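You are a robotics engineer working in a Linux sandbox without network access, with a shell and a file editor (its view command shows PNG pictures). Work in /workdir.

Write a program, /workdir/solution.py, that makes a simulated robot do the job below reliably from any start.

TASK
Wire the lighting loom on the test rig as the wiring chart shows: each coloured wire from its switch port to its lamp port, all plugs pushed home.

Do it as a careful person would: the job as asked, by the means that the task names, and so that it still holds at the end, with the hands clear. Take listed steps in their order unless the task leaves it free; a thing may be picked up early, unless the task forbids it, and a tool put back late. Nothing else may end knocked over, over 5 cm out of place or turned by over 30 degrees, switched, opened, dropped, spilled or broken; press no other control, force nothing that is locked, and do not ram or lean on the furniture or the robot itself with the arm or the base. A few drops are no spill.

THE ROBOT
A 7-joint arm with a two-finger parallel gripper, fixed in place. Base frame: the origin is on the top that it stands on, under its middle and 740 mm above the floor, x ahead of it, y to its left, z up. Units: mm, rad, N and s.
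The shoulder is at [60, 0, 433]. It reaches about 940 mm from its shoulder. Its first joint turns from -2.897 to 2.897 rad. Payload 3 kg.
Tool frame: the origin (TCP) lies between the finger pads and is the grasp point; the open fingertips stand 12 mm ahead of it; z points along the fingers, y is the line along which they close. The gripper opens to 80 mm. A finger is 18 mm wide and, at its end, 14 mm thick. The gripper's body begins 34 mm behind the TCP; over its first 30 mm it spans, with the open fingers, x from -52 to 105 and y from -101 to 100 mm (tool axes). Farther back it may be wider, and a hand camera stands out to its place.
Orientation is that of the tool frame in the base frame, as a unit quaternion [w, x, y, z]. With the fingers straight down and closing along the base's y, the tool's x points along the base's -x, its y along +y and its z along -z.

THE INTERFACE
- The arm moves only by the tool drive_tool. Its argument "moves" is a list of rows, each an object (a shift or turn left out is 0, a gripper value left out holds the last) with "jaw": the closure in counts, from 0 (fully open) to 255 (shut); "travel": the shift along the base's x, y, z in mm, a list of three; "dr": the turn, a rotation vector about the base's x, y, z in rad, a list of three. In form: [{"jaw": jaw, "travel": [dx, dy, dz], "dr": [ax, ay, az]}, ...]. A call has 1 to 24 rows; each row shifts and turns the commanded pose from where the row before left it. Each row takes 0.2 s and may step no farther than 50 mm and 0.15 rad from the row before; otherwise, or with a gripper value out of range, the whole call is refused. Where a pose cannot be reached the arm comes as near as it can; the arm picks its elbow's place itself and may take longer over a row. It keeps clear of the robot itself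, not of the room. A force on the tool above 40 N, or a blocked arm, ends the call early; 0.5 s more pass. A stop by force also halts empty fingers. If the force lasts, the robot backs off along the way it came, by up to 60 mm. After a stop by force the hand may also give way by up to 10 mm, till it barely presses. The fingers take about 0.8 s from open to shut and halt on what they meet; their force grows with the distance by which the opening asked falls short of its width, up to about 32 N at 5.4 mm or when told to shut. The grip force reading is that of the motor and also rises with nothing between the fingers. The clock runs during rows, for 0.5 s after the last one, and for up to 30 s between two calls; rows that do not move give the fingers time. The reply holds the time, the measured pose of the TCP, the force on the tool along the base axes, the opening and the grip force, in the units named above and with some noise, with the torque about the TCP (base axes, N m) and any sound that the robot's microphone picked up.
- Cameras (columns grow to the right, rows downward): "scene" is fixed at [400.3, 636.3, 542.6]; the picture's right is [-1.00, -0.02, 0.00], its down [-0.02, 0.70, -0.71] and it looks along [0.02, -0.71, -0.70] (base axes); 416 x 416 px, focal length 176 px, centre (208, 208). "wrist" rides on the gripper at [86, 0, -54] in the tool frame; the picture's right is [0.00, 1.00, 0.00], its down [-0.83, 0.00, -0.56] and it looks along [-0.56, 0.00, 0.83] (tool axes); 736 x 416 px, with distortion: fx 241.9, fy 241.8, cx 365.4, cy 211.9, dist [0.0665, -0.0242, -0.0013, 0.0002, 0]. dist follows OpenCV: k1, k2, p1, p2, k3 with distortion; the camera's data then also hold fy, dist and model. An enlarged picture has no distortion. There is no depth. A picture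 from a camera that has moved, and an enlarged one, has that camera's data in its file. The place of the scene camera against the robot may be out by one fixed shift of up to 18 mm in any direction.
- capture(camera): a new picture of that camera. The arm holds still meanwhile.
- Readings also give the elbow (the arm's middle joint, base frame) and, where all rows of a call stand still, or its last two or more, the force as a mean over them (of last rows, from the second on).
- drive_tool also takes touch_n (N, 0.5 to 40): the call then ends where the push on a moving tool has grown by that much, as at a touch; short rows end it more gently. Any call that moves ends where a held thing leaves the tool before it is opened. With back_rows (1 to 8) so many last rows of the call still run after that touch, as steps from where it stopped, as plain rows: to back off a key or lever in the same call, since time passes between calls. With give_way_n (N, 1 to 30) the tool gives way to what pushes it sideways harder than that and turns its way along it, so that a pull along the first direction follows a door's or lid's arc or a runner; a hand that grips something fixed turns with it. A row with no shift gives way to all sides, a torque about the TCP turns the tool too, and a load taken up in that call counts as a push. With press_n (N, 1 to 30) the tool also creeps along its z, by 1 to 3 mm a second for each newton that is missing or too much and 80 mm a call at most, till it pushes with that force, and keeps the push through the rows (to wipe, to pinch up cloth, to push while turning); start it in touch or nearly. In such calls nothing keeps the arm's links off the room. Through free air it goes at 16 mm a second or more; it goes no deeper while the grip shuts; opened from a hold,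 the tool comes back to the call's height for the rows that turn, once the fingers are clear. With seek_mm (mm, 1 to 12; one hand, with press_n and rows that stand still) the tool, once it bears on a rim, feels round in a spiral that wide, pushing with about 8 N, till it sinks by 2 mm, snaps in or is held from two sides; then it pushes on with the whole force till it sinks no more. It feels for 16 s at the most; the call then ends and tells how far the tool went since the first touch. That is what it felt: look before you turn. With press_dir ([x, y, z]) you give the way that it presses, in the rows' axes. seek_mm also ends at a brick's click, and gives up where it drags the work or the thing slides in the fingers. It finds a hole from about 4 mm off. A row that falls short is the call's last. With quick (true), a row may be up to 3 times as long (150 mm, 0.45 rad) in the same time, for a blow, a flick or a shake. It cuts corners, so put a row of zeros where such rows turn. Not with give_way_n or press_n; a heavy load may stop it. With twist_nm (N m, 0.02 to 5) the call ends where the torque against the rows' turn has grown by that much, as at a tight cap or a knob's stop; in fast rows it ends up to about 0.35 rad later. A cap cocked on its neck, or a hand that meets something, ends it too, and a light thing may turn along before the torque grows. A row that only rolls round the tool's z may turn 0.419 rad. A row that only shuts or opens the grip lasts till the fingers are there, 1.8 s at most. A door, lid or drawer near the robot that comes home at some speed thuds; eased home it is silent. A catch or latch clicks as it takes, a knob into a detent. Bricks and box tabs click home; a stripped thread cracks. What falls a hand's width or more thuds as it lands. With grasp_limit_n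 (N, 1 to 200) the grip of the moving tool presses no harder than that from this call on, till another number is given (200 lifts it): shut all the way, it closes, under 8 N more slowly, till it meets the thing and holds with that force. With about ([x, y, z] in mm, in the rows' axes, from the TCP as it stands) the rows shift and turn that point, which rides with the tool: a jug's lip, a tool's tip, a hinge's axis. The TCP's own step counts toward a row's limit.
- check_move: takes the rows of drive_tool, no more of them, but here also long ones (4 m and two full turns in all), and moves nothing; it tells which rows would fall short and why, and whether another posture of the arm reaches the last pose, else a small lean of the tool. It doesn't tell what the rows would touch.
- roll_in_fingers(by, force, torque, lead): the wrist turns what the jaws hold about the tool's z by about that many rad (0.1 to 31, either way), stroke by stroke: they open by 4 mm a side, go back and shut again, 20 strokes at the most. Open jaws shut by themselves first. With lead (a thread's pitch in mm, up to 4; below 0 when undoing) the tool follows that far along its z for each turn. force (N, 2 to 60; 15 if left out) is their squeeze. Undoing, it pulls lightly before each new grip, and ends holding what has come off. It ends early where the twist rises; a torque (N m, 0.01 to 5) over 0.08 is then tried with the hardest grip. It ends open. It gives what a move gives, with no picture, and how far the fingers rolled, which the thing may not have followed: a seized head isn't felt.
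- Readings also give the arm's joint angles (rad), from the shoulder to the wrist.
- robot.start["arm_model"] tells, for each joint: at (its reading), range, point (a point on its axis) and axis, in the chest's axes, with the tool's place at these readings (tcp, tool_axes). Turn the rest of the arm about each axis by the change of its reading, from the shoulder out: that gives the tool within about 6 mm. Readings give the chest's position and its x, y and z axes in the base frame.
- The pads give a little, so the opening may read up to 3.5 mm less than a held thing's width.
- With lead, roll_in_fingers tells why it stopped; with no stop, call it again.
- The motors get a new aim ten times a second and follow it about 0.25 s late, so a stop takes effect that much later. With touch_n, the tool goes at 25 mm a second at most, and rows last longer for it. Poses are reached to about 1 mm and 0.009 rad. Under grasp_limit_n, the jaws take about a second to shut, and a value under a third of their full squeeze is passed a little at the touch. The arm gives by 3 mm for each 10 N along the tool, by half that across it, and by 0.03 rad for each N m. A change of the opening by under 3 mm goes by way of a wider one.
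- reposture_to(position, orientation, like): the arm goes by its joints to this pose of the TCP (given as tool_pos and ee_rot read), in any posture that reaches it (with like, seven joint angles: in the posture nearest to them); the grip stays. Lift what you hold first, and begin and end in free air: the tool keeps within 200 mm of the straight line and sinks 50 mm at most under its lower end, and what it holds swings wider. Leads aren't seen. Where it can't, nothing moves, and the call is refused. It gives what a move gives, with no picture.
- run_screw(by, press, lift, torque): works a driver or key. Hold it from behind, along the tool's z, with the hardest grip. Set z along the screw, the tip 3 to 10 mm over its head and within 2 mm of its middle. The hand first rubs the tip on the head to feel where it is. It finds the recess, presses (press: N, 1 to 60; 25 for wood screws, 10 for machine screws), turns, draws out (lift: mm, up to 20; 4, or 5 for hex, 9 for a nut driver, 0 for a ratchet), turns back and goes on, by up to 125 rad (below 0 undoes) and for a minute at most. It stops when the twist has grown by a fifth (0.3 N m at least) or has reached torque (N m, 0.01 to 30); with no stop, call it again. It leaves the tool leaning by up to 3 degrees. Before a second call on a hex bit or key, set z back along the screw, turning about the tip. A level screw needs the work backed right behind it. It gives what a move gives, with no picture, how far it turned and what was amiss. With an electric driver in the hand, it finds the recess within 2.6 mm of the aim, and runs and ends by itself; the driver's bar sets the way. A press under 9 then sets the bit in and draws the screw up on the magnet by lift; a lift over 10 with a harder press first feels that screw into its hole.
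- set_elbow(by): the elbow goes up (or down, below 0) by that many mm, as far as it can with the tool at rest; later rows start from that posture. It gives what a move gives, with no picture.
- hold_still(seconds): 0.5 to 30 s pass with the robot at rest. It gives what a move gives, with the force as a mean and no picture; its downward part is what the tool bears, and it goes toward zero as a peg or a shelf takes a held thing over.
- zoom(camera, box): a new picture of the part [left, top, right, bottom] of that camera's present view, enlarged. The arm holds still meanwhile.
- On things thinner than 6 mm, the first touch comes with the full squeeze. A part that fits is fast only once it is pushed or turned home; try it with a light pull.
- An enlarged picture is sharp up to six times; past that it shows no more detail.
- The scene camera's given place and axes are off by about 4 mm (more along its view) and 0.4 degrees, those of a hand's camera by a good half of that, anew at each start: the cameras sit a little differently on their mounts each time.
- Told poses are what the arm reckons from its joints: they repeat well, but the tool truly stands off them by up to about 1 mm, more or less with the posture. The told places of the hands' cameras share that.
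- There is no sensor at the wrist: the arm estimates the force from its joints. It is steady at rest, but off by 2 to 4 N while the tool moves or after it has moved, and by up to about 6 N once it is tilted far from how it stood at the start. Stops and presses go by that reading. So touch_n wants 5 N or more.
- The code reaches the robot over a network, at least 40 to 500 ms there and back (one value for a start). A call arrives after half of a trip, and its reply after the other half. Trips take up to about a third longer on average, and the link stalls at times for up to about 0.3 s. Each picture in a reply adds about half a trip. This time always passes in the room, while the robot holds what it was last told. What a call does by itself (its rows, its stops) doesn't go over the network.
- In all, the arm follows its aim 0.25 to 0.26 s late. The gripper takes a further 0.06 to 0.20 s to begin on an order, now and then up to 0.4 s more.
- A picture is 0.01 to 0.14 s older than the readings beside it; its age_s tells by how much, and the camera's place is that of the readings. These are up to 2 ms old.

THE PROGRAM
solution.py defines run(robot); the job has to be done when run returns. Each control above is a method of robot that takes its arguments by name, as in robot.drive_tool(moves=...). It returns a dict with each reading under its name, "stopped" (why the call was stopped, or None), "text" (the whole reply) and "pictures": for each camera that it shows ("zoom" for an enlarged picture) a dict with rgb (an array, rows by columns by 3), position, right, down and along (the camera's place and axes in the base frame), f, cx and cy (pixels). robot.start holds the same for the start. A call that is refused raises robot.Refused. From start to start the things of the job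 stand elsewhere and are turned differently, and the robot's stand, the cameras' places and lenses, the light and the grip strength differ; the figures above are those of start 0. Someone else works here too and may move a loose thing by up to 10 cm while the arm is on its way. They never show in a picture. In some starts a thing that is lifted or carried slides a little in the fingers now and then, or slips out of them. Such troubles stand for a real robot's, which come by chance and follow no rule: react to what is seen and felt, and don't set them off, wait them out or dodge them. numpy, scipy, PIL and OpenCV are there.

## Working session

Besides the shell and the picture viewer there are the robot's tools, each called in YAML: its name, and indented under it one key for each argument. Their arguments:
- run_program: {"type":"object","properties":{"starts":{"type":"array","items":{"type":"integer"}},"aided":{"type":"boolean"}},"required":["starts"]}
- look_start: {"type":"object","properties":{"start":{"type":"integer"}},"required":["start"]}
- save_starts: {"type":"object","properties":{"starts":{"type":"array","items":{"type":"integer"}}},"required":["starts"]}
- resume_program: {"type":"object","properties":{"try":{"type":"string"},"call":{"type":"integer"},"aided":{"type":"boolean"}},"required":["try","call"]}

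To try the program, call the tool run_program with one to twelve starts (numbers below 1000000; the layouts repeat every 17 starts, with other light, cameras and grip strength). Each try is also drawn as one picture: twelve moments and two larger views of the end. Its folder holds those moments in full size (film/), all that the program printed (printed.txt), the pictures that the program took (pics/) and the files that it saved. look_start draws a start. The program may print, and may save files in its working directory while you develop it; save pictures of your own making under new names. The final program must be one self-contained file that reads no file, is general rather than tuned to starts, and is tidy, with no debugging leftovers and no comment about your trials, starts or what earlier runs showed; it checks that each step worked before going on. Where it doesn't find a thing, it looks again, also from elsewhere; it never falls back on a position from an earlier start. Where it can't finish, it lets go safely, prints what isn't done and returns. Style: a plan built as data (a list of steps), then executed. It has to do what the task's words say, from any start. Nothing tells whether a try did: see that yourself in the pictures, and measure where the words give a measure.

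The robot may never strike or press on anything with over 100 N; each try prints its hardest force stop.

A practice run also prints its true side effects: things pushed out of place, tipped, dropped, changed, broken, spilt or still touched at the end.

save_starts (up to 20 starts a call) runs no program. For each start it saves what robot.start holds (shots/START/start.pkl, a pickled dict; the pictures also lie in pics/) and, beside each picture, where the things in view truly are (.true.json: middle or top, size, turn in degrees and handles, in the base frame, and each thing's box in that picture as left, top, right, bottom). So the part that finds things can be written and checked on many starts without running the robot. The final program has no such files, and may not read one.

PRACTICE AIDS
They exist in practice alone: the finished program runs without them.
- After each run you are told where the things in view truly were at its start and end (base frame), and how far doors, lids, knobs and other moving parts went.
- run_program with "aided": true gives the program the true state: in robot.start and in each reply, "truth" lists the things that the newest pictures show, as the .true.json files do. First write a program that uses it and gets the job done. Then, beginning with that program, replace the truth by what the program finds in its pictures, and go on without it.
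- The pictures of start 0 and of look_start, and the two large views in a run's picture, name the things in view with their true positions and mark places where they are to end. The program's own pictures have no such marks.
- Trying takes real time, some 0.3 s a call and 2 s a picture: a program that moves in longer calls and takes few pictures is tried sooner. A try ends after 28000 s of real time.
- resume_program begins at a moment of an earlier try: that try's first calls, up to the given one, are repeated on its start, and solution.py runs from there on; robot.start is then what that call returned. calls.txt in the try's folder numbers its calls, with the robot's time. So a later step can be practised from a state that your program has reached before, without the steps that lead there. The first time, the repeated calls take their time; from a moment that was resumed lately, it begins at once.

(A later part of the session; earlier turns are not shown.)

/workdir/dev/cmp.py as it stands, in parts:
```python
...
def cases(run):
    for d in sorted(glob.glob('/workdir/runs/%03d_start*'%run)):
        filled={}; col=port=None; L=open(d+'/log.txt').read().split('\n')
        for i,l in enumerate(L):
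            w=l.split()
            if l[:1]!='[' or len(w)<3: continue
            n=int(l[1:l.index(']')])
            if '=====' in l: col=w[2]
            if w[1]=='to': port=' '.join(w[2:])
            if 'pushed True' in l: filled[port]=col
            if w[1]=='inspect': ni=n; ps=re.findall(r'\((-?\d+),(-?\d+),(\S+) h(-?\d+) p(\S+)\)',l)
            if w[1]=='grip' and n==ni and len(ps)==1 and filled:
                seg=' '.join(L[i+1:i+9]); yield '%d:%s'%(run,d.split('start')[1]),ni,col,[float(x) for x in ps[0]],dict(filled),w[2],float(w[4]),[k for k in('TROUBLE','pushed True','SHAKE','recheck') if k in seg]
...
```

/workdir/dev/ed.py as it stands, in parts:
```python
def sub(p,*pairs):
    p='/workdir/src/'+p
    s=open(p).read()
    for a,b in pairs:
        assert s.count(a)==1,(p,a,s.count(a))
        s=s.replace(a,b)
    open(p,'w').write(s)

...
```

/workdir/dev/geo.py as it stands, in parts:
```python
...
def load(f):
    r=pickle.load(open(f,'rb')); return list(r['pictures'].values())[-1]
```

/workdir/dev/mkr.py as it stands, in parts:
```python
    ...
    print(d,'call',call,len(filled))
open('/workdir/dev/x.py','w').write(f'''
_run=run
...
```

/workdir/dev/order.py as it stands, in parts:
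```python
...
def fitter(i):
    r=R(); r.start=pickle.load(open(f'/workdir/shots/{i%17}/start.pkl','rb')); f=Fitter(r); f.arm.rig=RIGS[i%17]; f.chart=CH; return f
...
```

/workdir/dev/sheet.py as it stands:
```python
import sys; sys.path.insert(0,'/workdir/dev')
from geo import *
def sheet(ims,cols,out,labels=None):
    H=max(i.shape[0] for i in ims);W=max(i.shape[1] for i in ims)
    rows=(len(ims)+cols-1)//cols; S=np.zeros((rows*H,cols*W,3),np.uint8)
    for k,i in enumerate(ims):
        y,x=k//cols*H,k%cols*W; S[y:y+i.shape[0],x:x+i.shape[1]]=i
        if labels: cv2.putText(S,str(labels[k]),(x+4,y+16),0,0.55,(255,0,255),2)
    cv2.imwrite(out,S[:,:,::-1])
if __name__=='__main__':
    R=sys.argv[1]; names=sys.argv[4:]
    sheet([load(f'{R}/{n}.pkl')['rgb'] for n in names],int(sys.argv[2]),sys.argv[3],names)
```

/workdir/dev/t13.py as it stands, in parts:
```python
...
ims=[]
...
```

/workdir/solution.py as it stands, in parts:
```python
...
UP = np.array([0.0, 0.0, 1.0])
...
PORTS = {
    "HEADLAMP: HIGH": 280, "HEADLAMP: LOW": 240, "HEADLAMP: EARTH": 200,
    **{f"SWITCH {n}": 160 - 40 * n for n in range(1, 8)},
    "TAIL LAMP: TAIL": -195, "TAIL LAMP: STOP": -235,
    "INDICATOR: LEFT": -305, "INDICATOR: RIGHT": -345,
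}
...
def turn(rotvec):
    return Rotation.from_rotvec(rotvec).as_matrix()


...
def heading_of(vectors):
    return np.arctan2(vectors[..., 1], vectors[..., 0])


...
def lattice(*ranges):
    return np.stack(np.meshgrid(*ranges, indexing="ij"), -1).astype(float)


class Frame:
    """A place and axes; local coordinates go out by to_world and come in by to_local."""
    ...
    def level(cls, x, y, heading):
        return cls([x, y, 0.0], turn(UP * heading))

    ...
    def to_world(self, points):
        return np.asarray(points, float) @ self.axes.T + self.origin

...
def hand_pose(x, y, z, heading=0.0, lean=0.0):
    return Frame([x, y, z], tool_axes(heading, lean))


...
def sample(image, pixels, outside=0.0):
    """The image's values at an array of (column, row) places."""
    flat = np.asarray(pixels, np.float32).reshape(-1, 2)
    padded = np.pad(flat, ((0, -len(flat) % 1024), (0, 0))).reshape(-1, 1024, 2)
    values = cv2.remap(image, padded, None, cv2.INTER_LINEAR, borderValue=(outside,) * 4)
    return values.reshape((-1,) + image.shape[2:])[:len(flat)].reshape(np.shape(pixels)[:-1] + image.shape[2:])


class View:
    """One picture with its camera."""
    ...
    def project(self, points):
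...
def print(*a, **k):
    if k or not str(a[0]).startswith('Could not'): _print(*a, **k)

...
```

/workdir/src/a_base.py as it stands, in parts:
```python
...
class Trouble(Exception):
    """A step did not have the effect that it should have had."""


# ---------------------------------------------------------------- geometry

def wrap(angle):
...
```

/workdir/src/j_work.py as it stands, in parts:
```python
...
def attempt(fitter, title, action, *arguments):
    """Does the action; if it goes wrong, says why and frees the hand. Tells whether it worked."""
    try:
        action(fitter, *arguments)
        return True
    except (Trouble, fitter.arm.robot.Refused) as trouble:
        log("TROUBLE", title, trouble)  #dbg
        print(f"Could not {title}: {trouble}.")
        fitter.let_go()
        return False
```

View /tmp/a.png

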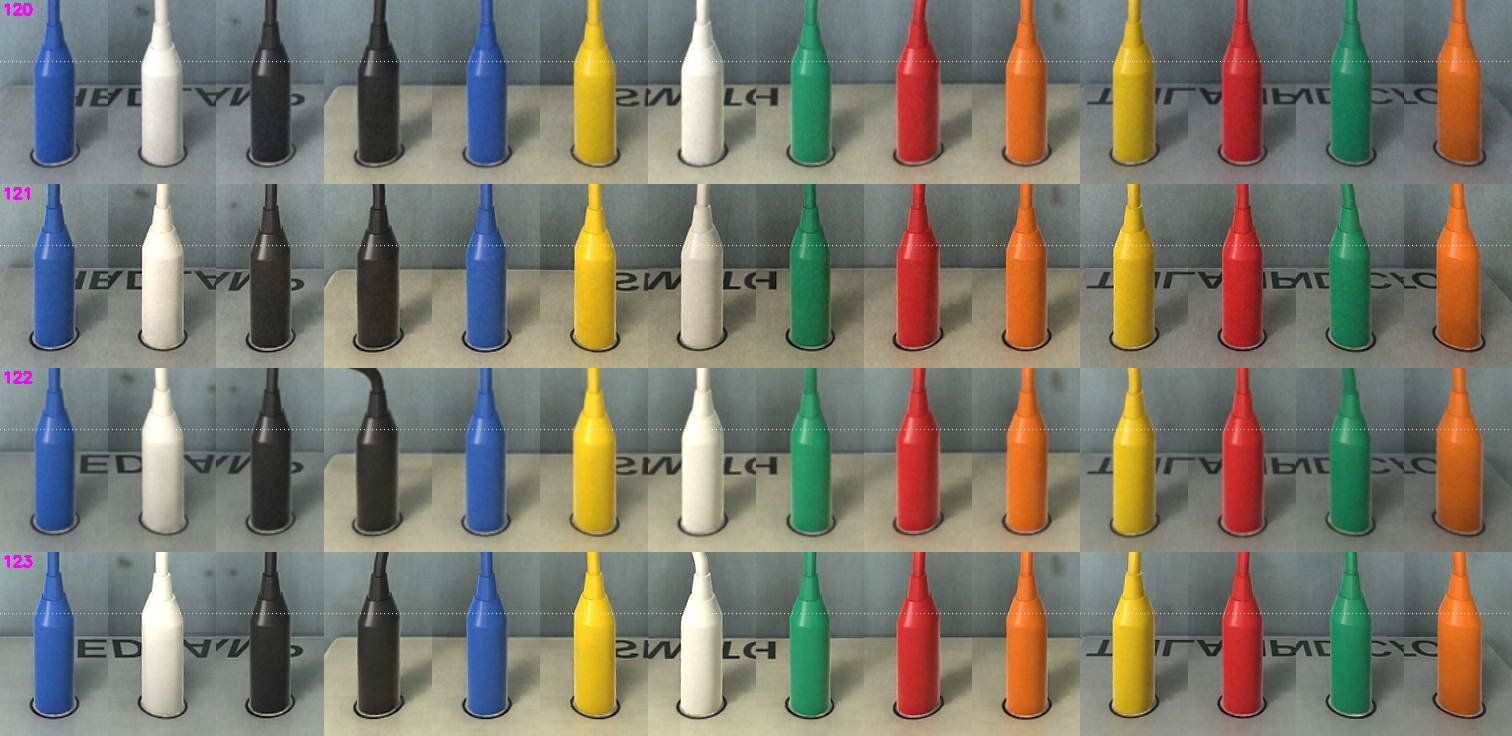

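```bash
cd /workdir; cat > /tmp/e.py <<'E'
import sys; sys.path.insert(0,'/workdir/dev')
from ed import *
sub('j_work.py',
('''    except (Trouble, fitter.arm.robot.Refused) as trouble:''','''    except (Trouble, fitter.arm.robot.Refused, *UNMEASURABLE) as trouble:'''))
sub('a_base.py',('''    """A step did not have the effect that it should have had."""
''','''    """A step did not have the effect that it should have had."""


UNMEASURABLE = (ValueError, np.linalg.LinAlgError, cv2.error)       # raised where a picture shows too little
'''))
E
python3 /tmp/e.py
python3 - <<'E'
import glob
for f in sorted(glob.glob('/workdir/src/*.py')):
    t=open(f).read().rstrip('\n')+'\n'
    if not f.endswith('k_plan.py'): t+='\n\n'
    open(f,'w').write(t)
E
./build.sh final
cat > dev/lint.py <<'E'
import ast,re,collections,builtins,symtable
src=open('/workdir/solution.py').read(); t=ast.parse(src)
words=collections.Counter()
for n in ast.walk(t):
    if isinstance(n,ast.Name) and isinstance(n.ctx,ast.Load): words[n.id]+=1
    if isinstance(n,ast.Attribute) and isinstance(n.ctx,ast.Load): words[n.attr]+=1
for n in ast.walk(t):
    if isinstance(n,(ast.FunctionDef,ast.ClassDef)) and not words[n.name] and not n.name.startswith('__'): print('unused def',n.name)
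    if isinstance(n,(ast.Import,ast.ImportFrom)):
        for a in n.names:
            if not words[a.asname or a.name]: print('unused import',a.name)
    if isinstance(n,ast.Attribute) and isinstance(n.ctx,ast.Store) and not words[n.attr]: print('unused attr',n.attr)
    if isinstance(n,ast.Name) and isinstance(n.ctx,ast.Store) and not words[n.id] and n.id!='_': print('unused name',n.id,n.lineno)
    if isinstance(n,ast.FunctionDef):
        ld={m.id for m in ast.walk(n) if isinstance(m,ast.Name) and isinstance(m.ctx,ast.Load)}
        st={m.id for m in ast.walk(n) if isinstance(m,ast.Name) and isinstance(m.ctx,ast.Store)}|{a.arg for a in n.args.args}
        for s in st-ld-{'_','self','cls'}: print('unused local',n.name,s)
        if n.end_lineno-n.lineno>32: print('long',n.name,n.end_lineno-n.lineno)
top=symtable.symtable(src,'s','exec'); G={s.get_name() for s in top.get_symbols() if s.is_assigned() or s.is_imported()}
def walk(tb):
    for s in tb.get_symbols():
        if s.is_global() and s.is_referenced() and s.get_name() not in G and not hasattr(builtins,s.get_name()): print('undefined',s.get_name(),tb.get_name())
    for c in tb.get_children(): walk(c)
walk(top)
for i,l in enumerate(src.split('\n'),1):
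    if len(l)>120 or l!=l.rstrip(): print('line',i,len(l))
    if re.search(r'\blog\(|dbg|truth|open\(|pickle',l) and 'np.log' not in l and 'is_open' not in l: print('left',i,l)
print(re.findall(r'\n\n\n\n',src))
E
python3 dev/lint.py; grep -n '#' solution.py | grep -v -- '-----'; grep -n "print(" solution.py
```

```text
1772 solution.py
unused def run
['\n\n\n\n']
19:# The rig: where each port lies along its front, in mm.
35:UNMEASURABLE = (ValueError, np.linalg.LinAlgError, cv2.error)       # raised where a picture shows too little
406:WIRE_LENGTH = 450.0         # between its plugs
408:# The coloured part as a stack of cylinders (rear, front, radius), measured from the base of the pin.
749:LEAN = 0.3                  # keeps the gripper's body off the tall lamps when the plug is home
751:HEADINGS = (-1.1, 2.6)      # the headings to which the wrist turns without a change of posture
752:FINGER = 14.0               # a finger's thickness
754:# For each kind of grip: the fingertips' height over the bench, the TCP's over what is gripped, the fingertips'
755:# over it before they go down, how far short they may stop, and the price of each mm of wire under them.
764:# The hand's corners in the tool's frame: its body, the camera and what stands opposite, the fingertips.
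1008:WRIST_OFFSET, WRIST_HEIGHT = 88.0, 207.0     # from the tool's axis and from the TCP
1010:FULL_FOLD, FULL_STRETCH = 228.0, 712.0       # from the shoulder to the wrist
1011:BACK_BEND = 0.3                              # how far the forearm may lean out over the tool's axis
1012:WRIST_TURN = 2.25                            # how far the hand may head to the right of the arm
1200:TRAVEL_Z = 80.0             # with the TCP this high the fingertips pass over the plugged wires
1204:# The shine on a plug hides so much of its front end, in mm.
1206:HOME_GAP = 0.7              # a plug that seems to stand farther out than this is pressed in again
1207:STUCK_GAP = 2.0             # one that still stands so far out after that is not home
1227:        self.gaps = {}          # of the filled ports whose plugs may not be home
1229:        self.colour = None      # of the plug in hand
1230:        self.held = None        # its pose in the tool's frame
1253:    # Getting ready
1331:    # Fetching a plug
1525:    # Plugging it in
1609:    # Finishing
1692:        print(f"Could not {title}: {trouble}.")
1762:        print("Not done: no wire is plugged in.")
1772:    print(f"Not done: {', '.join(undone)}." if undone else "All seven wires are plugged in as the chart shows.")
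```

```bash
cd /workdir; python3 - <<'E'
s=open('solution.py').read(); i=s.index('\n\n\n\n'); print(repr(s[i-80:i+80]))
E
ls runs/029_start120/pics | tail -8; ls runs/029_start120/pics | wc -l; cat runs/029_start120/pics/$(ls runs/029_start120/pics | grep json | tail -1); tail -5 runs/029_start120/calls.txt | cut -c1-300; cat dev/lib.py | head -30; df -h /workdir | tail -1
```

```text
' 6.0), -1, 0)\n    return np.stack([(r + g + b) / 3, r - g, (r + g) / 2 - b], -1)\n\n\n\n# ---------------------------------------------------------------- finding t'
862_zoom.json
862_zoom.png
864_zoom.json
864_zoom.png
866_zoom.json
866_zoom.png
868_zoom.json
868_zoom.png
332
{"position": [651.1, 503.6, 240.8], "right": [0.7079, 0.7063, -0.0009], "down": [0.6522, -0.6532, 0.3849], "along": [0.2713, -0.273, -0.923], "f": 742.4, "cx": 266.1, "cy": 234.8, "age_s": 0.033}805 1466.5 s drive_tool
806 1466.8 s zoom
807 1468.7 s drive_tool
808 1468.9 s zoom
809 1472.5 s drive_tool
import glob,pickle,sys,json,os,time
def log(*a): print(*a)
def keep(*a): pass
for _f in sorted(glob.glob('/workdir/src/[a-y]_*.py')):
    exec(compile(open(_f).read(),_f,'exec'))
sys.path.insert(0,'/workdir/dev')
from sheet import sheet
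np.set_printoptions(precision=2,suppress=True,linewidth=200)
PAL=dict(red=(255,0,0),orange=(255,140,0),yellow=(255,255,0),green=(0,200,0),blue=(0,60,255),black=(0,0,0),white=(255,255,255),heap=(160,60,160),plug=(90,0,90))
def paint(v):
    m=colour_maps(v); im=np.full(v.rgb.shape,128.)
    for c in m: im+=m[c][...,None]*(np.array(PAL[c])-128.)
    return im.clip(0,255).astype(np.uint8)
def rundir(r): return r if '/' in r else glob.glob('/workdir/runs/%03d_start%s'%(int(r.split(':')[0]),r.split(':')[1]))[0]
def loadv(run,n):
    run=rundir(run); d=pickle.load(open(f'{run}/v{n:03d}.pk','rb')); v=View.__new__(View)
    for k,x in d.items(): setattr(v,k,Frame(*x) if k in('camera','tool','base') else x)
    v.rgb=cv2.imdecode(d['rgb'],1).astype(np.float32); v.maps=None; return v
def topview(v,mid,reach=85,s=4,z=5):
    sp=np.arange(-reach,reach,1/s); return sample(v.rgb,v.project(lattice(mid[0]+sp,mid[1]+sp,[z])[:,:,0])).astype(np.uint8).copy()
def drawbeads(B,mid,reach=85,s=4):
    im=np.full((2*reach*s,2*reach*s,3),128,np.uint8); done=[]
    for k in np.argsort(B.points[:,2]):
        p=B.points[k]; cv2.circle(im,(int((p[1]-mid[1]+reach)*s),int((p[0]-mid[0]+reach)*s)),int(B.radii[k]*s),PAL[B.colours[k]],-1)
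    for p in B.points:
        if all(np.linalg.norm(p-q)>64/s for q in done):
            done.append(p); cv2.putText(im,'%d'%round(p[2]),(int((p[1]-mid[1]+reach)*s)+6,int((p[0]-mid[0]+reach)*s)),0,.45,(255,0,255),1)
    return im
def show(p): return '%s(%.0f,%.0f,%.1f h%.0f p%.2f)' % (p.colour[:3], p.nose[0], p.nose[1], p.at(-15)[2], np.degrees(p.heading), p.pitch)
/dev/vda        252G   13G   69G  16% /
```

```bash
cd /workdir; sed -i '1{/^$/d}' src/b_rig.py; ./build.sh final; python3 dev/lint.py; cp solution.py /tmp/final_030.py; cp -r src /tmp/src_030
cat > dev/fin2.py <<'E'
# fin2.py RUN [starts]: strips of all 14 ports from the last seven enlarged pictures (works for final builds)
from lib import *
run=int(sys.argv[1]); rows=[]
def pic(f):
    j=json.load(open(f[:-3]+'json')); j['rgb']=cv2.imread(f)[...,::-1]; return View(j)
for d in sorted(glob.glob('/workdir/runs/%03d_start*'%run),key=lambda d:int(d.split('start')[1])):
    if len(sys.argv)>2 and d.split('start')[1] not in sys.argv[2:]: continue
    fs=sorted(glob.glob(d+'/pics/*_zoom.png'),key=lambda f:int(os.path.basename(f).split('_')[0]))[-7:]
    V=[pic(f) for f in fs]; st=np.arange(-330,330,100)
    h=heading_of(V[4].camera.origin-V[1].camera.origin)-np.pi/2
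    o=V[3].camera.origin-turn(UP*h)@hand_pose(-45,-30,170,lean=-0.2).to_world([86,0,-54]); rig=Frame.level(o[0],o[1],h); ims=[]
    for port,y in PORTS.items():
        v=V[np.abs(st-y).argmin()]; im=sample(v.rgb,v.project(rig.to_world(lattice(np.arange(-34,12,1/3.6),y-np.arange(-15,15,1/3.6),[40])[:,:,0])))
        ims.append((im*1.3).clip(0,255).astype(np.uint8))
    r=np.hstack(ims).copy(); cv2.putText(r,d.split('start')[1],(2,14),0,.5,(255,0,255),2); rows.append(r)
cv2.imwrite('/tmp/a.png',np.vstack(rows)[...,::-1])
E
```

```text
1771 solution.py
unused def run
[]
```

run_program:
  starts: [124,125,126,127,128,129,130,131,132,133,134,135]

```text
start 124: the program ran to its end; ended at 781 s after 527 calls; force stops 0; side effects: none; picture: runs/030_start124/film.png
truly, at the start (base frame, mm): blue wire middle [814.0, 27.0, 2.0]; blue bullet plug middle [858.0, -101.0, 6.0], turned -170.0 degrees; blue bullet plug middle [816.0, -108.0, 6.0], turned -170.0 degrees; black wire middle [749.0, 86.0, 3.0]; black bullet plug middle [746.0, -55.0, 6.0], turned 173.0 degrees; black bullet plug middle [720.0, -36.0, 6.0], turned 180.0 degrees; white wire middle [682.0, 8.0, 2.0]; white bullet plug middle [674.0, -123.0, 6.0], turned 173.0 degrees; white bullet plug middle [631.0, -119.0, 6.0], turned 166.0 degrees; yellow wire middle [547.0, 66.0, 2.0]; yellow bullet plug middle [580.0, -67.0, 6.0], turned -167.0 degrees; yellow bullet plug middle [538.0, -65.0, 6.0], turned -177.0 degrees; green wire middle [454.0, 0.0, 3.0]; green bullet plug middle [481.0, -129.0, 6.0], turned -170.0 degrees; green bullet plug middle [439.0, -136.0, 6.0], turned -170.0 degrees; red wire middle [476.0, 112.0, 2.0]
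truly, at the end (base frame, mm): blue wire middle [755.0, -44.0, 19.0]; blue bullet plug middle [855.0, -166.0, 40.0], turned 180.0 degrees; blue bullet plug middle [655.0, -166.0, 40.0], turned 180.0 degrees; black wire middle [744.0, -37.0, 18.0]; black bullet plug middle [775.0, -166.0, 40.0], turned 180.0 degrees; black bullet plug middle [695.0, -166.0, 40.0], turned -180.0 degrees; white wire middle [686.0, -54.0, 17.0]; white bullet plug middle [815.0, -166.0, 40.0], turned -180.0 degrees; white bullet plug middle [575.0, -166.0, 40.0], turned 180.0 degrees; yellow wire middle [492.0, -51.0, 18.0]; yellow bullet plug middle [615.0, -166.0, 40.0], turned -180.0 degrees; yellow bullet plug middle [380.0, -166.0, 40.0], turned -180.0 degrees; green wire middle [403.0, -56.0, 17.0]; green bullet plug middle [535.0, -167.0, 40.0], turned -180.0 degrees; green bullet plug middle [270.0, -167.0, 40.0], turned 180.0 degrees; red wire middle [417.0, -41.0, 17.0]
All seven wires are plugged in as the chart shows.

start 125: the program ran to its end; ended at 1187 s after 749 calls; force stops 0; side effects: none; picture: runs/030_start125/film.png
truly, at the start (base frame, mm): blue wire middle [614.0, 436.0, 2.0]; blue bullet plug middle [732.0, 372.0, 6.0], turned -128.0 degrees; blue bullet plug middle [706.0, 338.0, 6.0], turned -128.0 degrees; black wire middle [510.0, 368.0, 2.0]; black bullet plug middle [639.0, 330.0, 6.0], turned -118.0 degrees; black bullet plug middle [621.0, 291.0, 6.0], turned -118.0 degrees; white wire middle [475.0, 335.0, 3.0]; white bullet plug middle [583.0, 253.0, 6.0], turned -130.0 degrees; white bullet plug middle [552.0, 228.0, 6.0], turned -139.0 degrees; yellow wire middle [439.0, 296.0, 4.0]; yellow bullet plug middle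 [529.0, 220.0, 6.0], turned -150.0 degrees; yellow bullet plug middle [531.0, 188.0, 6.0], turned -147.0 degrees; green wire middle [440.0, 243.0, 3.0]; green bullet plug middle [481.0, 125.0, 6.0], turned -177.0 degrees; green bullet plug middle [454.0, 102.0, 6.0], turned -162.0 degrees; red wire middle [321.0, 147.0, 2.0]
truly, at the end (base frame, mm): blue wire middle [636.0, 361.0, 20.0]; blue bullet plug middle [793.0, 345.0, 40.0], turned -135.0 degrees; blue bullet plug middle [652.0, 204.0, 40.0], turned -135.0 degrees; black wire middle [612.0, 348.0, 16.0]; black bullet plug middle [737.0, 289.0, 40.0], turned -135.0 degrees; black bullet plug middle [680.0, 232.0, 40.0], turned -135.0 degrees; white wire middle [595.0, 312.0, 22.0]; white bullet plug middle [765.0, 317.0, 40.0], turned -135.0 degrees; white bullet plug middle [595.0, 147.0, 40.0], turned -135.0 degrees; yellow wire middle [470.0, 154.0, 23.0]; yellow bullet plug middle [623.0, 176.0, 40.0], turned 45.0 degrees; yellow bullet plug middle [457.0, 10.0, 40.0], turned 44.0 degrees; green wire middle [418.0, 97.0, 21.0]; green bullet plug middle [567.0, 119.0, 40.0], turned -135.0 degrees; green bullet plug middle [379.0, -68.0, 40.0], turned -135.0 degrees; red wire middle [392.0, 113.0, 16.0]
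Could not lead the green wire from SWITCH 5 to INDICATOR: LEFT: the plug did not snap home.
Could not lead the green wire from SWITCH 5 to INDICATOR: LEFT: a finger came down on something.
Could not lead the yellow wire from SWITCH 3 to TAIL LAMP: TAIL: a finger came down on something.
Could not lead the yellow wire from SWITCH 3 to TAIL LAMP: TAIL: a finger came down on something.
Could not lead the yellow wire from SWITCH 3 to TAIL LAMP: TAIL: a finger came down on something.
All seven wires are plugged in as the chart shows.

start 126: the program ran to its end; ended at 1876 s after 1205 calls; force stops 2, the hardest at 52 N; side effects: none; picture: runs/030_start126/film.png
truly, at the start (base frame, mm): blue wire middle [546.0, 438.0, 2.0]; blue bullet plug middle [653.0, 356.0, 6.0], turned -136.0 degrees; blue bullet plug middle [623.0, 327.0, 6.0], turned -136.0 degrees; black wire middle [468.0, 362.0, 2.0]; black bullet plug middle [564.0, 273.0, 6.0], turned -153.0 degrees; black bullet plug middle [530.0, 239.0, 6.0], turned -141.0 degrees; white wire middle [605.0, 304.0, 3.0]; white bullet plug middle [645.0, 179.0, 6.0], turned -168.0 degrees; white bullet plug middle [603.0, 171.0, 6.0], turned -168.0 degrees; yellow wire middle [512.0, 252.0, 2.0]; yellow bullet plug middle [572.0, 130.0, 6.0], turned -163.0 degrees; yellow bullet plug middle [531.0, 121.0, 6.0], turned -160.0 degrees; green wire middle [411.0, 193.0, 3.0]; green bullet plug middle [497.0, 86.0, 6.0], turned -147.0 degrees; green bullet plug middle [482.0, 87.0, 6.0], turned -145.0 degrees; red wire middle [391.0, 135.0, 3.0]
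truly, at the end (base frame, mm): blue wire middle [644.0, 291.0, 20.0]; blue bullet plug middle [793.0, 275.0, 40.0], turned -135.0 degrees; blue bullet plug middle [652.0, 133.0, 40.0], turned -135.0 degrees; black wire middle [620.0, 284.0, 15.0]; black bullet plug middle [736.0, 218.0, 40.0], turned -135.0 degrees; black bullet plug middle [680.0, 161.0, 40.0], turned -135.0 degrees; white wire middle [589.0, 185.0, 25.0]; white bullet plug middle [765.0, 246.0, 40.0], turned -135.0 degrees; white bullet plug middle [595.0, 77.0, 40.0], turned -135.0 degrees; yellow wire middle [460.0, 79.0, 23.0]; yellow bullet plug middle [623.0, 105.0, 40.0], turned -135.0 degrees; yellow bullet plug middle [457.0, -61.0, 40.0], turned -135.0 degrees; green wire middle [390.0, 25.0, 16.0]; green bullet plug middle [567.0, 48.0, 40.0], turned -135.0 degrees; green bullet plug middle [379.0, -139.0, 40.0], turned -135.0 degrees; red wire middle [431.0, 29.0, 22.0]
Could not lead the orange wire from SWITCH 7 to INDICATOR: RIGHT: the plug did not snap home.
Could not lead the orange wire from SWITCH 7 to INDICATOR: RIGHT: INDICATOR: RIGHT is out of reach.
Could not lead the green wire from SWITCH 5 to INDICATOR: LEFT: the fingers missed the green plug.
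Could not lead the green wire from SWITCH 5 to INDICATOR: LEFT: a finger came down on something.
Could not lead the green wire from SWITCH 5 to INDICATOR: LEFT: a finger came down on something.
Could not lead the green wire from SWITCH 5 to INDICATOR: LEFT: the hand was stopped on its way.
Could not lead the green wire from SWITCH 5 to INDICATOR: LEFT: the fingers missed the green plug.
Could not lead the orange wire from SWITCH 7 to INDICATOR: RIGHT: no good grip was had on the orange plug.
All seven wires are plugged in as the chart shows.

start 127: the program ran to its end; ended at 1090 s after 668 calls; force stops 0; side effects: none; picture: runs/030_start127/film.png
truly, at the start (base frame, mm): blue wire middle [694.0, 461.0, 2.0]; blue bullet plug middle [757.0, 342.0, 6.0], turned -161.0 degrees; blue bullet plug middle [717.0, 328.0, 6.0], turned -161.0 degrees; black wire middle [541.0, 377.0, 3.0]; black bullet plug middle [658.0, 310.0, 6.0], turned -130.0 degrees; black bullet plug middle [632.0, 277.0, 6.0], turned -131.0 degrees; white wire middle [608.0, 330.0, 3.0]; white bullet plug middle [695.0, 229.0, 6.0], turned -145.0 degrees; white bullet plug middle [660.0, 205.0, 6.0], turned -145.0 degrees; yellow wire middle [433.0, 180.0, 3.0]; yellow bullet plug middle [571.0, 164.0, 6.0], turned -102.0 degrees; yellow bullet plug middle [550.0, 128.0, 6.0], turned -107.0 degrees; green wire middle [346.0, 148.0, 4.0]; green bullet plug middle [459.0, 120.0, 6.0], turned -123.0 degrees; green bullet plug middle [478.0, 86.0, 6.0], turned -113.0 degrees; red wire middle [358.0, 102.0, 2.0]
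truly, at the end (base frame, mm): blue wire middle [672.0, 327.0, 20.0]; blue bullet plug middle [828.0, 310.0, 40.0], turned -135.0 degrees; blue bullet plug middle [687.0, 168.0, 40.0], turned -135.0 degrees; black wire middle [648.0, 313.0, 18.0]; black bullet plug middle [772.0, 253.0, 40.0], turned -135.0 degrees; black bullet plug middle [715.0, 197.0, 40.0], turned -135.0 degrees; white wire middle [631.0, 277.0, 19.0]; white bullet plug middle [800.0, 282.0, 40.0], turned -135.0 degrees; white bullet plug middle [630.0, 112.0, 40.0], turned -135.0 degrees; yellow wire middle [502.0, 93.0, 27.0]; yellow bullet plug middle [659.0, 140.0, 40.0], turned 45.0 degrees; yellow bullet plug middle [492.0, -26.0, 40.0], turned -109.0 degrees; green wire middle [481.0, 49.0, 30.0]; green bullet plug middle [415.0, -104.0, 40.0], turned -135.0 degrees; green bullet plug middle [602.0, 84.0, 40.0], turned -135.0 degrees; red wire middle [429.0, 86.0, 14.0]
All seven wires are plugged in as the chart shows.

start 128: the program ran to its end; ended at 930 s after 566 calls; force stops 0; side effects: none; picture: runs/030_start128/film.png
truly, at the start (base frame, mm): blue wire middle [544.0, 446.0, 3.0]; blue bullet plug middle [683.0, 434.0, 6.0], turned -103.0 degrees; blue bullet plug middle [664.0, 398.0, 6.0], turned -107.0 degrees; black wire middle [592.0, 378.0, 4.0]; black bullet plug middle [712.0, 319.0, 6.0], turned -130.0 degrees; black bullet plug middle [687.0, 284.0, 6.0], turned -124.0 degrees; white wire middle [575.0, 348.0, 3.0]; white bullet plug middle [632.0, 227.0, 6.0], turned -159.0 degrees; white bullet plug middle [592.0, 214.0, 6.0], turned -165.0 degrees; yellow wire middle [463.0, 312.0, 2.0]; yellow bullet plug middle [539.0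, 201.0, 6.0], turned -155.0 degrees; yellow bullet plug middle [501.0, 183.0, 6.0], turned -155.0 degrees; green wire middle [359.0, 171.0, 2.0]; green bullet plug middle [486.0, 126.0, 6.0], turned -119.0 degrees; green bullet plug middle [466.0, 89.0, 6.0], turned -119.0 degrees; red wire middle [304.0, 94.0, 2.0]
truly, at the end (base frame, mm): blue wire middle [635.0, 360.0, 18.0]; blue bullet plug middle [793.0, 346.0, 40.0], turned -135.0 degrees; blue bullet plug middle [652.0, 204.0, 40.0], turned -135.0 degrees; black wire middle [621.0, 335.0, 16.0]; black bullet plug middle [736.0, 289.0, 40.0], turned -135.0 degrees; black bullet plug middle [680.0, 232.0, 40.0], turned -135.0 degrees; white wire middle [600.0, 306.0, 19.0]; white bullet plug middle [765.0, 317.0, 40.0], turned -135.0 degrees; white bullet plug middle [595.0, 148.0, 40.0], turned -135.0 degrees; yellow wire middle [459.0, 177.0, 19.0]; yellow bullet plug middle [623.0, 176.0, 40.0], turned -135.0 degrees; yellow bullet plug middle [457.0, 10.0, 40.0], turned -135.0 degrees; green wire middle [391.0, 92.0, 18.0]; green bullet plug middle [567.0, 119.0, 40.0], turned -135.0 degrees; green bullet plug middle [379.0, -68.0, 40.0], turned -135.0 degrees; red wire middle [405.0, 131.0, 15.0]
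All seven wires are plugged in as the chart shows.

start 129: the program ran to its end; ended at 1036 s after 709 calls; force stops 3, the hardest at 48 N; side effects: none; picture: runs/030_start129/film.png
truly, at the start (base frame, mm): blue wire middle [588.0, 413.0, 3.0]; blue bullet plug middle [709.0, 351.0, 6.0], turned -127.0 degrees; blue bullet plug middle [683.0, 319.0, 6.0], turned -127.0 degrees; black wire middle [662.0, 377.0, 2.0]; black bullet plug middle [721.0, 256.0, 6.0], turned -162.0 degrees; black bullet plug middle [681.0, 243.0, 6.0], turned -162.0 degrees; white wire middle [453.0, 284.0, 2.0]; white bullet plug middle [568.0, 213.0, 6.0], turned -131.0 degrees; white bullet plug middle [540.0, 181.0, 6.0], turned -131.0 degrees; yellow wire middle [446.0, 180.0, 2.0]; yellow bullet plug middle [565.0, 117.0, 6.0], turned -127.0 degrees; yellow bullet plug middle [539.0, 83.0, 6.0], turned -127.0 degrees; green wire middle [368.0, 133.0, 2.0]; green bullet plug middle [488.0, 73.0, 6.0], turned -125.0 degrees; green bullet plug middle [465.0, 39.0, 6.0], turned -129.0 degrees; red wire middle [314.0, 127.0, 3.0]
truly, at the end (base frame, mm): blue wire middle [641.0, 291.0, 15.0]; blue bullet plug middle [793.0, 275.0, 40.0], turned -135.0 degrees; blue bullet plug middle [652.0, 133.0, 40.0], turned -135.0 degrees; black wire middle [597.0, 187.0, 24.0]; black bullet plug middle [737.0, 218.0, 40.0], turned -135.0 degrees; black bullet plug middle [680.0, 161.0, 40.0], turned -135.0 degrees; white wire middle [598.0, 244.0, 20.0]; white bullet plug middle [765.0, 246.0, 40.0], turned -135.0 degrees; white bullet plug middle [595.0, 77.0, 40.0], turned -135.0 degrees; yellow wire middle [459.0, 106.0, 19.0]; yellow bullet plug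 middle [623.0, 105.0, 40.0], turned -135.0 degrees; yellow bullet plug middle [457.0, -61.0, 40.0], turned -135.0 degrees; green wire middle [399.0, -1.0, 37.0]; green bullet plug middle [567.0, 48.0, 40.0], turned -135.0 degrees; green bullet plug middle [379.0, -139.0, 40.0], turned -135.0 degrees; red wire middle [394.0, 53.0, 15.0]
Could not lead the blue wire from SWITCH 2 to HEADLAMP: HIGH: a finger came down on something.
Could not lead the green wire from SWITCH 5 to INDICATOR: LEFT: the hand was stopped on its way.
All seven wires are plugged in as the chart shows.

start 130: the program ran to its end; ended at 1289 s after 869 calls; force stops 1, the hardest at 44 N; side effects: none; picture: runs/030_start130/film.png
truly, at the start (base frame, mm): blue wire middle [557.0, -531.0, 2.0]; blue bullet plug middle [471.0, -634.0, 6.0], turned 131.0 degrees; blue bullet plug middle [444.0, -603.0, 6.0], turned 131.0 degrees; black wire middle [482.0, -509.0, 2.0]; black bullet plug middle [379.0, -597.0, 6.0], turned 122.0 degrees; black bullet plug middle [357.0, -561.0, 6.0], turned 122.0 degrees; white wire middle [379.0, -380.0, 3.0]; white bullet plug middle [347.0, -511.0, 6.0], turned 161.0 degrees; white bullet plug middle [309.0, -495.0, 6.0], turned 156.0 degrees; yellow wire middle [320.0, -373.0, 2.0]; yellow bullet plug middle [251.0, -489.0, 6.0], turned 150.0 degrees; yellow bullet plug middle [220.0, -463.0, 6.0], turned 140.0 degrees; green wire middle [246.0, -244.0, 3.0]; green bullet plug middle [224.0, -380.0, 6.0], turned 163.0 degrees; green bullet plug middle [190.0, -361.0, 6.0], turned 162.0 degrees; red wire middle [217.0, -203.0, 3.0]
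truly, at the end (base frame, mm): blue wire middle [435.0, -568.0, 19.0]; blue bullet plug middle [416.0, -722.0, 40.0], turned 135.0 degrees; blue bullet plug middle [275.0, -581.0, 40.0], turned 135.0 degrees; black wire middle [420.0, -542.0, 16.0]; black bullet plug middle [360.0, -666.0, 40.0], turned 135.0 degrees; black bullet plug middle [303.0, -609.0, 40.0], turned 135.0 degrees; white wire middle [384.0, -525.0, 21.0]; white bullet plug middle [388.0, -694.0, 40.0], turned 135.0 degrees; white bullet plug middle [218.0, -524.0, 40.0], turned 135.0 degrees; yellow wire middle [245.0, -385.0, 19.0]; yellow bullet plug middle [247.0, -552.0, 40.0], turned 135.0 degrees; yellow bullet plug middle [80.0, -386.0, 40.0], turned 135.0 degrees; green wire middle [171.0, -328.0, 15.0]; green bullet plug middle [190.0, -496.0, 40.0], turned 135.0 degrees; green bullet plug middle [3.0, -309.0, 40.0], turned 136.0 degrees; red wire middle [124.0, -328.0, 29.0]
Could not lead the orange wire from SWITCH 7 to INDICATOR: RIGHT: the plug did not snap home.
Could not lead the orange wire from SWITCH 7 to INDICATOR: RIGHT: the plug did not snap home.
Could not lead the orange wire from SWITCH 7 to INDICATOR: RIGHT: the fingers missed the orange plug.
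Could not lead the orange wire from SWITCH 7 to INDICATOR: RIGHT: a finger came down on something.
Could not lead the orange wire from SWITCH 7 to INDICATOR: RIGHT: the orange plug has moved.
All seven wires are plugged in as the chart shows.

start 131: the program ran to its end; ended at 2889 s after 1751 calls; force stops 1, the hardest at 48 N; side effects: none; picture: runs/030_start131/film.png
truly, at the start (base frame, mm): blue wire middle [761.0, -54.0, 3.0]; blue bullet plug middle [845.0, -158.0, 6.0], turned -151.0 degrees; blue bullet plug middle [809.0, -182.0, 6.0], turned -151.0 degrees; black wire middle [718.0, 36.0, 2.0]; black bullet plug middle [733.0, -96.0, 6.0], turned 174.0 degrees; black bullet plug middle [690.0, -97.0, 6.0], turned 178.0 degrees; white wire middle [582.0, -34.0, 3.0]; white bullet plug middle [653.0, -150.0, 6.0], turned -156.0 degrees; white bullet plug middle [617.0, -162.0, 6.0], turned -161.0 degrees; yellow wire middle [537.0, -1.0, 3.0]; yellow bullet plug middle [544.0, -132.0, 6.0], turned -179.0 degrees; yellow bullet plug middle [519.0, -135.0, 6.0], turned 178.0 degrees; green wire middle [476.0, 10.0, 2.0]; green bullet plug middle [473.0, -125.0, 6.0], turned 170.0 degrees; green bullet plug middle [432.0, -117.0, 6.0], turned 170.0 degrees; red wire middle [395.0, -48.0, 2.0]
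truly, at the end (base frame, mm): blue wire middle [758.0, -97.0, 15.0]; blue bullet plug middle [855.0, -216.0, 40.0], turned -180.0 degrees; blue bullet plug middle [655.0, -216.0, 40.0], turned 180.0 degrees; black wire middle [763.0, -95.0, 17.0]; black bullet plug middle [775.0, -216.0, 40.0], turned 180.0 degrees; black bullet plug middle [695.0, -216.0, 40.0], turned 180.0 degrees; white wire middle [676.0, -127.0, 24.0]; white bullet plug middle [815.0, -216.0, 40.0], turned -180.0 degrees; white bullet plug middle [570.0, -120.0, 9.0], turned 54.0 degrees; yellow wire middle [525.0, -114.0, 16.0]; yellow bullet plug middle [615.0, -216.0, 40.0], turned -180.0 degrees; yellow bullet plug middle [380.0, -216.0, 40.0], turned 180.0 degrees; green wire middle [415.0, -135.0, 23.0]; green bullet plug middle [535.0, -216.0, 40.0], turned 180.0 degrees; green bullet plug middle [270.0, -216.0, 40.0], turned 180.0 degrees; red wire middle [451.0, -102.0, 15.0]
Could not lead the yellow wire from SWITCH 3 to TAIL LAMP: TAIL: a finger came down on something.
Could not lead the yellow wire from SWITCH 3 to TAIL LAMP: TAIL: a finger came down on something.
Could not lead the white wire from SWITCH 4 to HEADLAMP: LOW: no good grip was had on the white plug.
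Could not lead the white wire from SWITCH 4 to HEADLAMP: LOW: the fingers missed the white plug.
Could not lead the white wire from SWITCH 4 to HEADLAMP: LOW: no good grip was had on the white plug.
Could not lead the white wire from SWITCH 4 to HEADLAMP: LOW: the plug did not snap home.
Could not lead the white wire from SWITCH 4 to HEADLAMP: LOW: the white plug has moved.
Could not lead the white wire from SWITCH 4 to HEADLAMP: LOW: a finger came down on something.
Could not lead the white wire from SWITCH 4 to HEADLAMP: LOW: the plug did not snap home.
Could not lead the white wire from SWITCH 4 to HEADLAMP: LOW: the plug did not snap home.
Could not lead the white wire from SWITCH 4 to HEADLAMP: LOW: a finger came down on something.
Could not lead the white wire from SWITCH 4 to HEADLAMP: LOW: the plug did not snap home.
Could not lead the white wire from SWITCH 4 to HEADLAMP: LOW: the plug did not snap home.
Could not lead the white wire from SWITCH 4 to HEADLAMP: LOW: the white plug has moved.
Could not lead the white wire from SWITCH 4 to HEADLAMP: LOW: the plug did not snap home.
Could not lead the white wire from SWITCH 4 to HEADLAMP: LOW: the fingers missed the white plug.
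Not done: white to SWITCH 4.

start 132: the program ran to its end; ended at 809 s after 499 calls; force stops 0; side effects: none; picture: runs/030_start132/film.png
truly, at the start (base frame, mm): blue wire middle [588.0, 447.0, 3.0]; blue bullet plug middle [674.0, 339.0, 6.0], turned -151.0 degrees; blue bullet plug middle [634.0, 325.0, 6.0], turned -146.0 degrees; black wire middle [635.0, 350.0, 2.0]; black bullet plug middle [720.0, 246.0, 6.0], turned -148.0 degrees; black bullet plug middle [683.0, 225.0, 6.0], turned -148.0 degrees; white wire middle [487.0, 314.0, 2.0]; white bullet plug middle [561.0, 202.0, 6.0], turned -155.0 degrees; white bullet plug middle [523.0, 184.0, 6.0], turned -155.0 degrees; yellow wire middle [495.0, 235.0, 3.0]; yellow bullet plug middle [577.0, 129.0, 6.0], turned -152.0 degrees; yellow bullet plug middle [539.0, 108.0, 6.0], turned -152.0 degrees; green wire middle [367.0, 121.0, 3.0]; green bullet plug middle [492.0, 76.0, 6.0], turned -123.0 degrees; green bullet plug middle [474.0, 38.0, 6.0], turned -121.0 degrees; red wire middle [363.0, 91.0, 3.0]
truly, at the end (base frame, mm): blue wire middle [638.0, 292.0, 20.0]; blue bullet plug middle [793.0, 275.0, 40.0], turned -135.0 degrees; blue bullet plug middle [652.0, 133.0, 40.0], turned -135.0 degrees; black wire middle [619.0, 284.0, 16.0]; black bullet plug middle [737.0, 218.0, 40.0], turned -135.0 degrees; black bullet plug middle [680.0, 161.0, 40.0], turned -135.0 degrees; white wire middle [597.0, 243.0, 20.0]; white bullet plug middle [765.0, 246.0, 40.0], turned -135.0 degrees; white bullet plug middle [595.0, 77.0, 40.0], turned -135.0 degrees; yellow wire middle [480.0, 92.0, 23.0]; yellow bullet plug middle [623.0, 105.0, 40.0], turned -135.0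 degrees; yellow bullet plug middle [457.0, -61.0, 40.0], turned -136.0 degrees; green wire middle [411.0, -48.0, 33.0]; green bullet plug middle [566.0, 49.0, 40.0], turned -135.0 degrees; green bullet plug middle [379.0, -139.0, 40.0], turned -135.0 degrees; red wire middle [436.0, 38.0, 22.0]
All seven wires are plugged in as the chart shows.

start 133: the program ran to its end; ended at 684 s after 471 calls; force stops 0; side effects: none; picture: runs/030_start133/film.png
truly, at the start (base frame, mm): blue wire middle [631.0, 456.0, 2.0]; blue bullet plug middle [736.0, 373.0, 6.0], turned -137.0 degrees; blue bullet plug middle [705.0, 344.0, 6.0], turned -137.0 degrees; black wire middle [537.0, 441.0, 2.0]; black bullet plug middle [630.0, 343.0, 6.0], turned -145.0 degrees; black bullet plug middle [595.0, 319.0, 6.0], turned -145.0 degrees; white wire middle [506.0, 312.0, 2.0]; white bullet plug middle [635.0, 268.0, 6.0], turned -118.0 degrees; white bullet plug middle [613.0, 235.0, 6.0], turned -121.0 degrees; yellow wire middle [469.0, 306.0, 4.0]; yellow bullet plug middle [540.0, 184.0, 6.0], turned -161.0 degrees; yellow bullet plug middle [492.0, 181.0, 6.0], turned -150.0 degrees; green wire middle [362.0, 226.0, 2.0]; green bullet plug middle [469.0, 144.0, 6.0], turned -136.0 degrees; green bullet plug middle [439.0, 115.0, 6.0], turned -136.0 degrees; red wire middle [227.0, 148.0, 2.0]
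truly, at the end (base frame, mm): blue wire middle [637.0, 362.0, 19.0]; blue bullet plug middle [793.0, 345.0, 40.0], turned -135.0 degrees; blue bullet plug middle [652.0, 204.0, 40.0], turned -135.0 degrees; black wire middle [605.0, 337.0, 15.0]; black bullet plug middle [736.0, 289.0, 40.0], turned -135.0 degrees; black bullet plug middle [680.0, 232.0, 40.0], turned -135.0 degrees; white wire middle [596.0, 309.0, 19.0]; white bullet plug middle [765.0, 317.0, 40.0], turned -135.0 degrees; white bullet plug middle [595.0, 147.0, 40.0], turned -135.0 degrees; yellow wire middle [458.0, 176.0, 20.0]; yellow bullet plug middle [623.0, 176.0, 40.0], turned -135.0 degrees; yellow bullet plug middle [457.0, 9.0, 40.0], turned -135.0 degrees; green wire middle [395.0, 104.0, 18.0]; green bullet plug middle [567.0, 119.0, 40.0], turned -135.0 degrees; green bullet plug middle [379.0, -68.0, 40.0], turned -135.0 degrees; red wire middle [390.0, 120.0, 16.0]
All seven wires are plugged in as the chart shows.

start 134: the program ran to its end; ended at 1140 s after 636 calls; force stops 0; side effects: none; picture: runs/030_start134/film.png
truly, at the start (base frame, mm): blue wire middle [504.0, 372.0, 4.0]; blue bullet plug middle [637.0, 366.0, 6.0], turned -107.0 degrees; blue bullet plug middle [631.0, 324.0, 6.0], turned -98.0 degrees; black wire middle [666.0, 392.0, 2.0]; black bullet plug middle [727.0, 272.0, 6.0], turned -162.0 degrees; black bullet plug middle [687.0, 259.0, 6.0], turned -162.0 degrees; white wire middle [511.0, 310.0, 3.0]; white bullet plug middle [578.0, 193.0, 6.0], turned -159.0 degrees; white bullet plug middle [538.0, 178.0, 6.0], turned -159.0 degrees; yellow wire middle [436.0, 151.0, 2.0]; yellow bullet plug middle [566.0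, 116.0, 6.0], turned -114.0 degrees; yellow bullet plug middle [549.0, 78.0, 6.0], turned -114.0 degrees; green wire middle [309.0, 132.0, 2.0]; green bullet plug middle [440.0, 99.0, 6.0], turned -113.0 degrees; green bullet plug middle [423.0, 61.0, 6.0], turned -113.0 degrees; red wire middle [300.0, 16.0, 2.0]
truly, at the end (base frame, mm): blue wire middle [639.0, 241.0, 24.0]; blue bullet plug middle [652.0, 133.0, 40.0], turned -135.0 degrees; blue bullet plug middle [793.0, 275.0, 40.0], turned -135.0 degrees; black wire middle [709.0, 297.0, 16.0]; black bullet plug middle [737.0, 218.0, 40.0], turned -135.0 degrees; black bullet plug middle [680.0, 161.0, 40.0], turned -135.0 degrees; white wire middle [609.0, 219.0, 27.0]; white bullet plug middle [765.0, 246.0, 40.0], turned -135.0 degrees; white bullet plug middle [595.0, 77.0, 40.0], turned -135.0 degrees; yellow wire middle [445.0, 81.0, 17.0]; yellow bullet plug middle [623.0, 105.0, 40.0], turned -135.0 degrees; yellow bullet plug middle [457.0, -61.0, 40.0], turned -135.0 degrees; green wire middle [407.0, 44.0, 21.0]; green bullet plug middle [567.0, 48.0, 40.0], turned -135.0 degrees; green bullet plug middle [379.0, -139.0, 40.0], turned -135.0 degrees; red wire middle [387.0, 45.0, 16.0]
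Could not lead the black wire from SWITCH 1 to HEADLAMP: EARTH: a finger came down on something.
All seven wires are plugged in as the chart shows.

start 135: the program ran to its end; ended at 850 s after 546 calls; force stops 0; side effects: none; picture: runs/030_start135/film.png
truly, at the start (base frame, mm): blue wire middle [643.0, 509.0, 3.0]; blue bullet plug middle [722.0, 398.0, 6.0], turned -152.0 degrees; blue bullet plug middle [684.0, 382.0, 6.0], turned -159.0 degrees; black wire middle [596.0, 479.0, 3.0]; black bullet plug middle [647.0, 356.0, 6.0], turned -164.0 degrees; black bullet plug middle [607.0, 344.0, 6.0], turned -167.0 degrees; white wire middle [434.0, 393.0, 4.0]; white bullet plug middle [550.0, 328.0, 6.0], turned -131.0 degrees; white bullet plug middle [526.0, 294.0, 6.0], turned -129.0 degrees; yellow wire middle [450.0, 345.0, 3.0]; yellow bullet plug middle [525.0, 232.0, 6.0], turned -156.0 degrees; yellow bullet plug middle [486.0, 218.0, 6.0], turned -151.0 degrees; green wire middle [310.0, 322.0, 2.0]; green bullet plug middle [435.0, 270.0, 6.0], turned -121.0 degrees; green bullet plug middle [413.0, 234.0, 6.0], turned -121.0 degrees; red wire middle [299.0, 207.0, 2.0]
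truly, at the end (base frame, mm): blue wire middle [622.0, 402.0, 22.0]; blue bullet plug middle [758.0, 381.0, 40.0], turned -135.0 degrees; blue bullet plug middle [616.0, 239.0, 40.0], turned -135.0 degrees; black wire middle [582.0, 387.0, 16.0]; black bullet plug middle [701.0, 325.0, 40.0], turned -135.0 degrees; black bullet plug middle [645.0, 268.0, 40.0], turned -135.0 degrees; white wire middle [557.0, 340.0, 17.0]; white bullet plug middle [729.0, 352.0, 40.0], turned -135.0 degrees; white bullet plug middle [560.0, 183.0, 40.0], turned -135.0 degrees; yellow wire middle [432.0, 206.0, 18.0]; yellow bullet plug middle [588.0, 211.0, 40.0], turned -135.0 degrees; yellow bullet plug middle [422.0, 45.0, 40.0], turned -135.0 degrees; green wire middle [379.0, 123.0, 30.0]; green bullet plug middle [531.0, 154.0, 40.0], turned -135.0 degrees; green bullet plug middle [344.0, -33.0, 40.0], turned -135.0 degrees; red wire middle [383.0, 150.0, 20.0]
Could not lead the green wire from SWITCH 5 to INDICATOR: LEFT: a finger came down on something.
Could not lead the white wire from SWITCH 4 to HEADLAMP: LOW: a finger came down on something.
All seven wires are plugged in as the chart shows.
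```

```bash
cd /workdir/dev; python3 fin2.py 30
```

```text
(no output)
```

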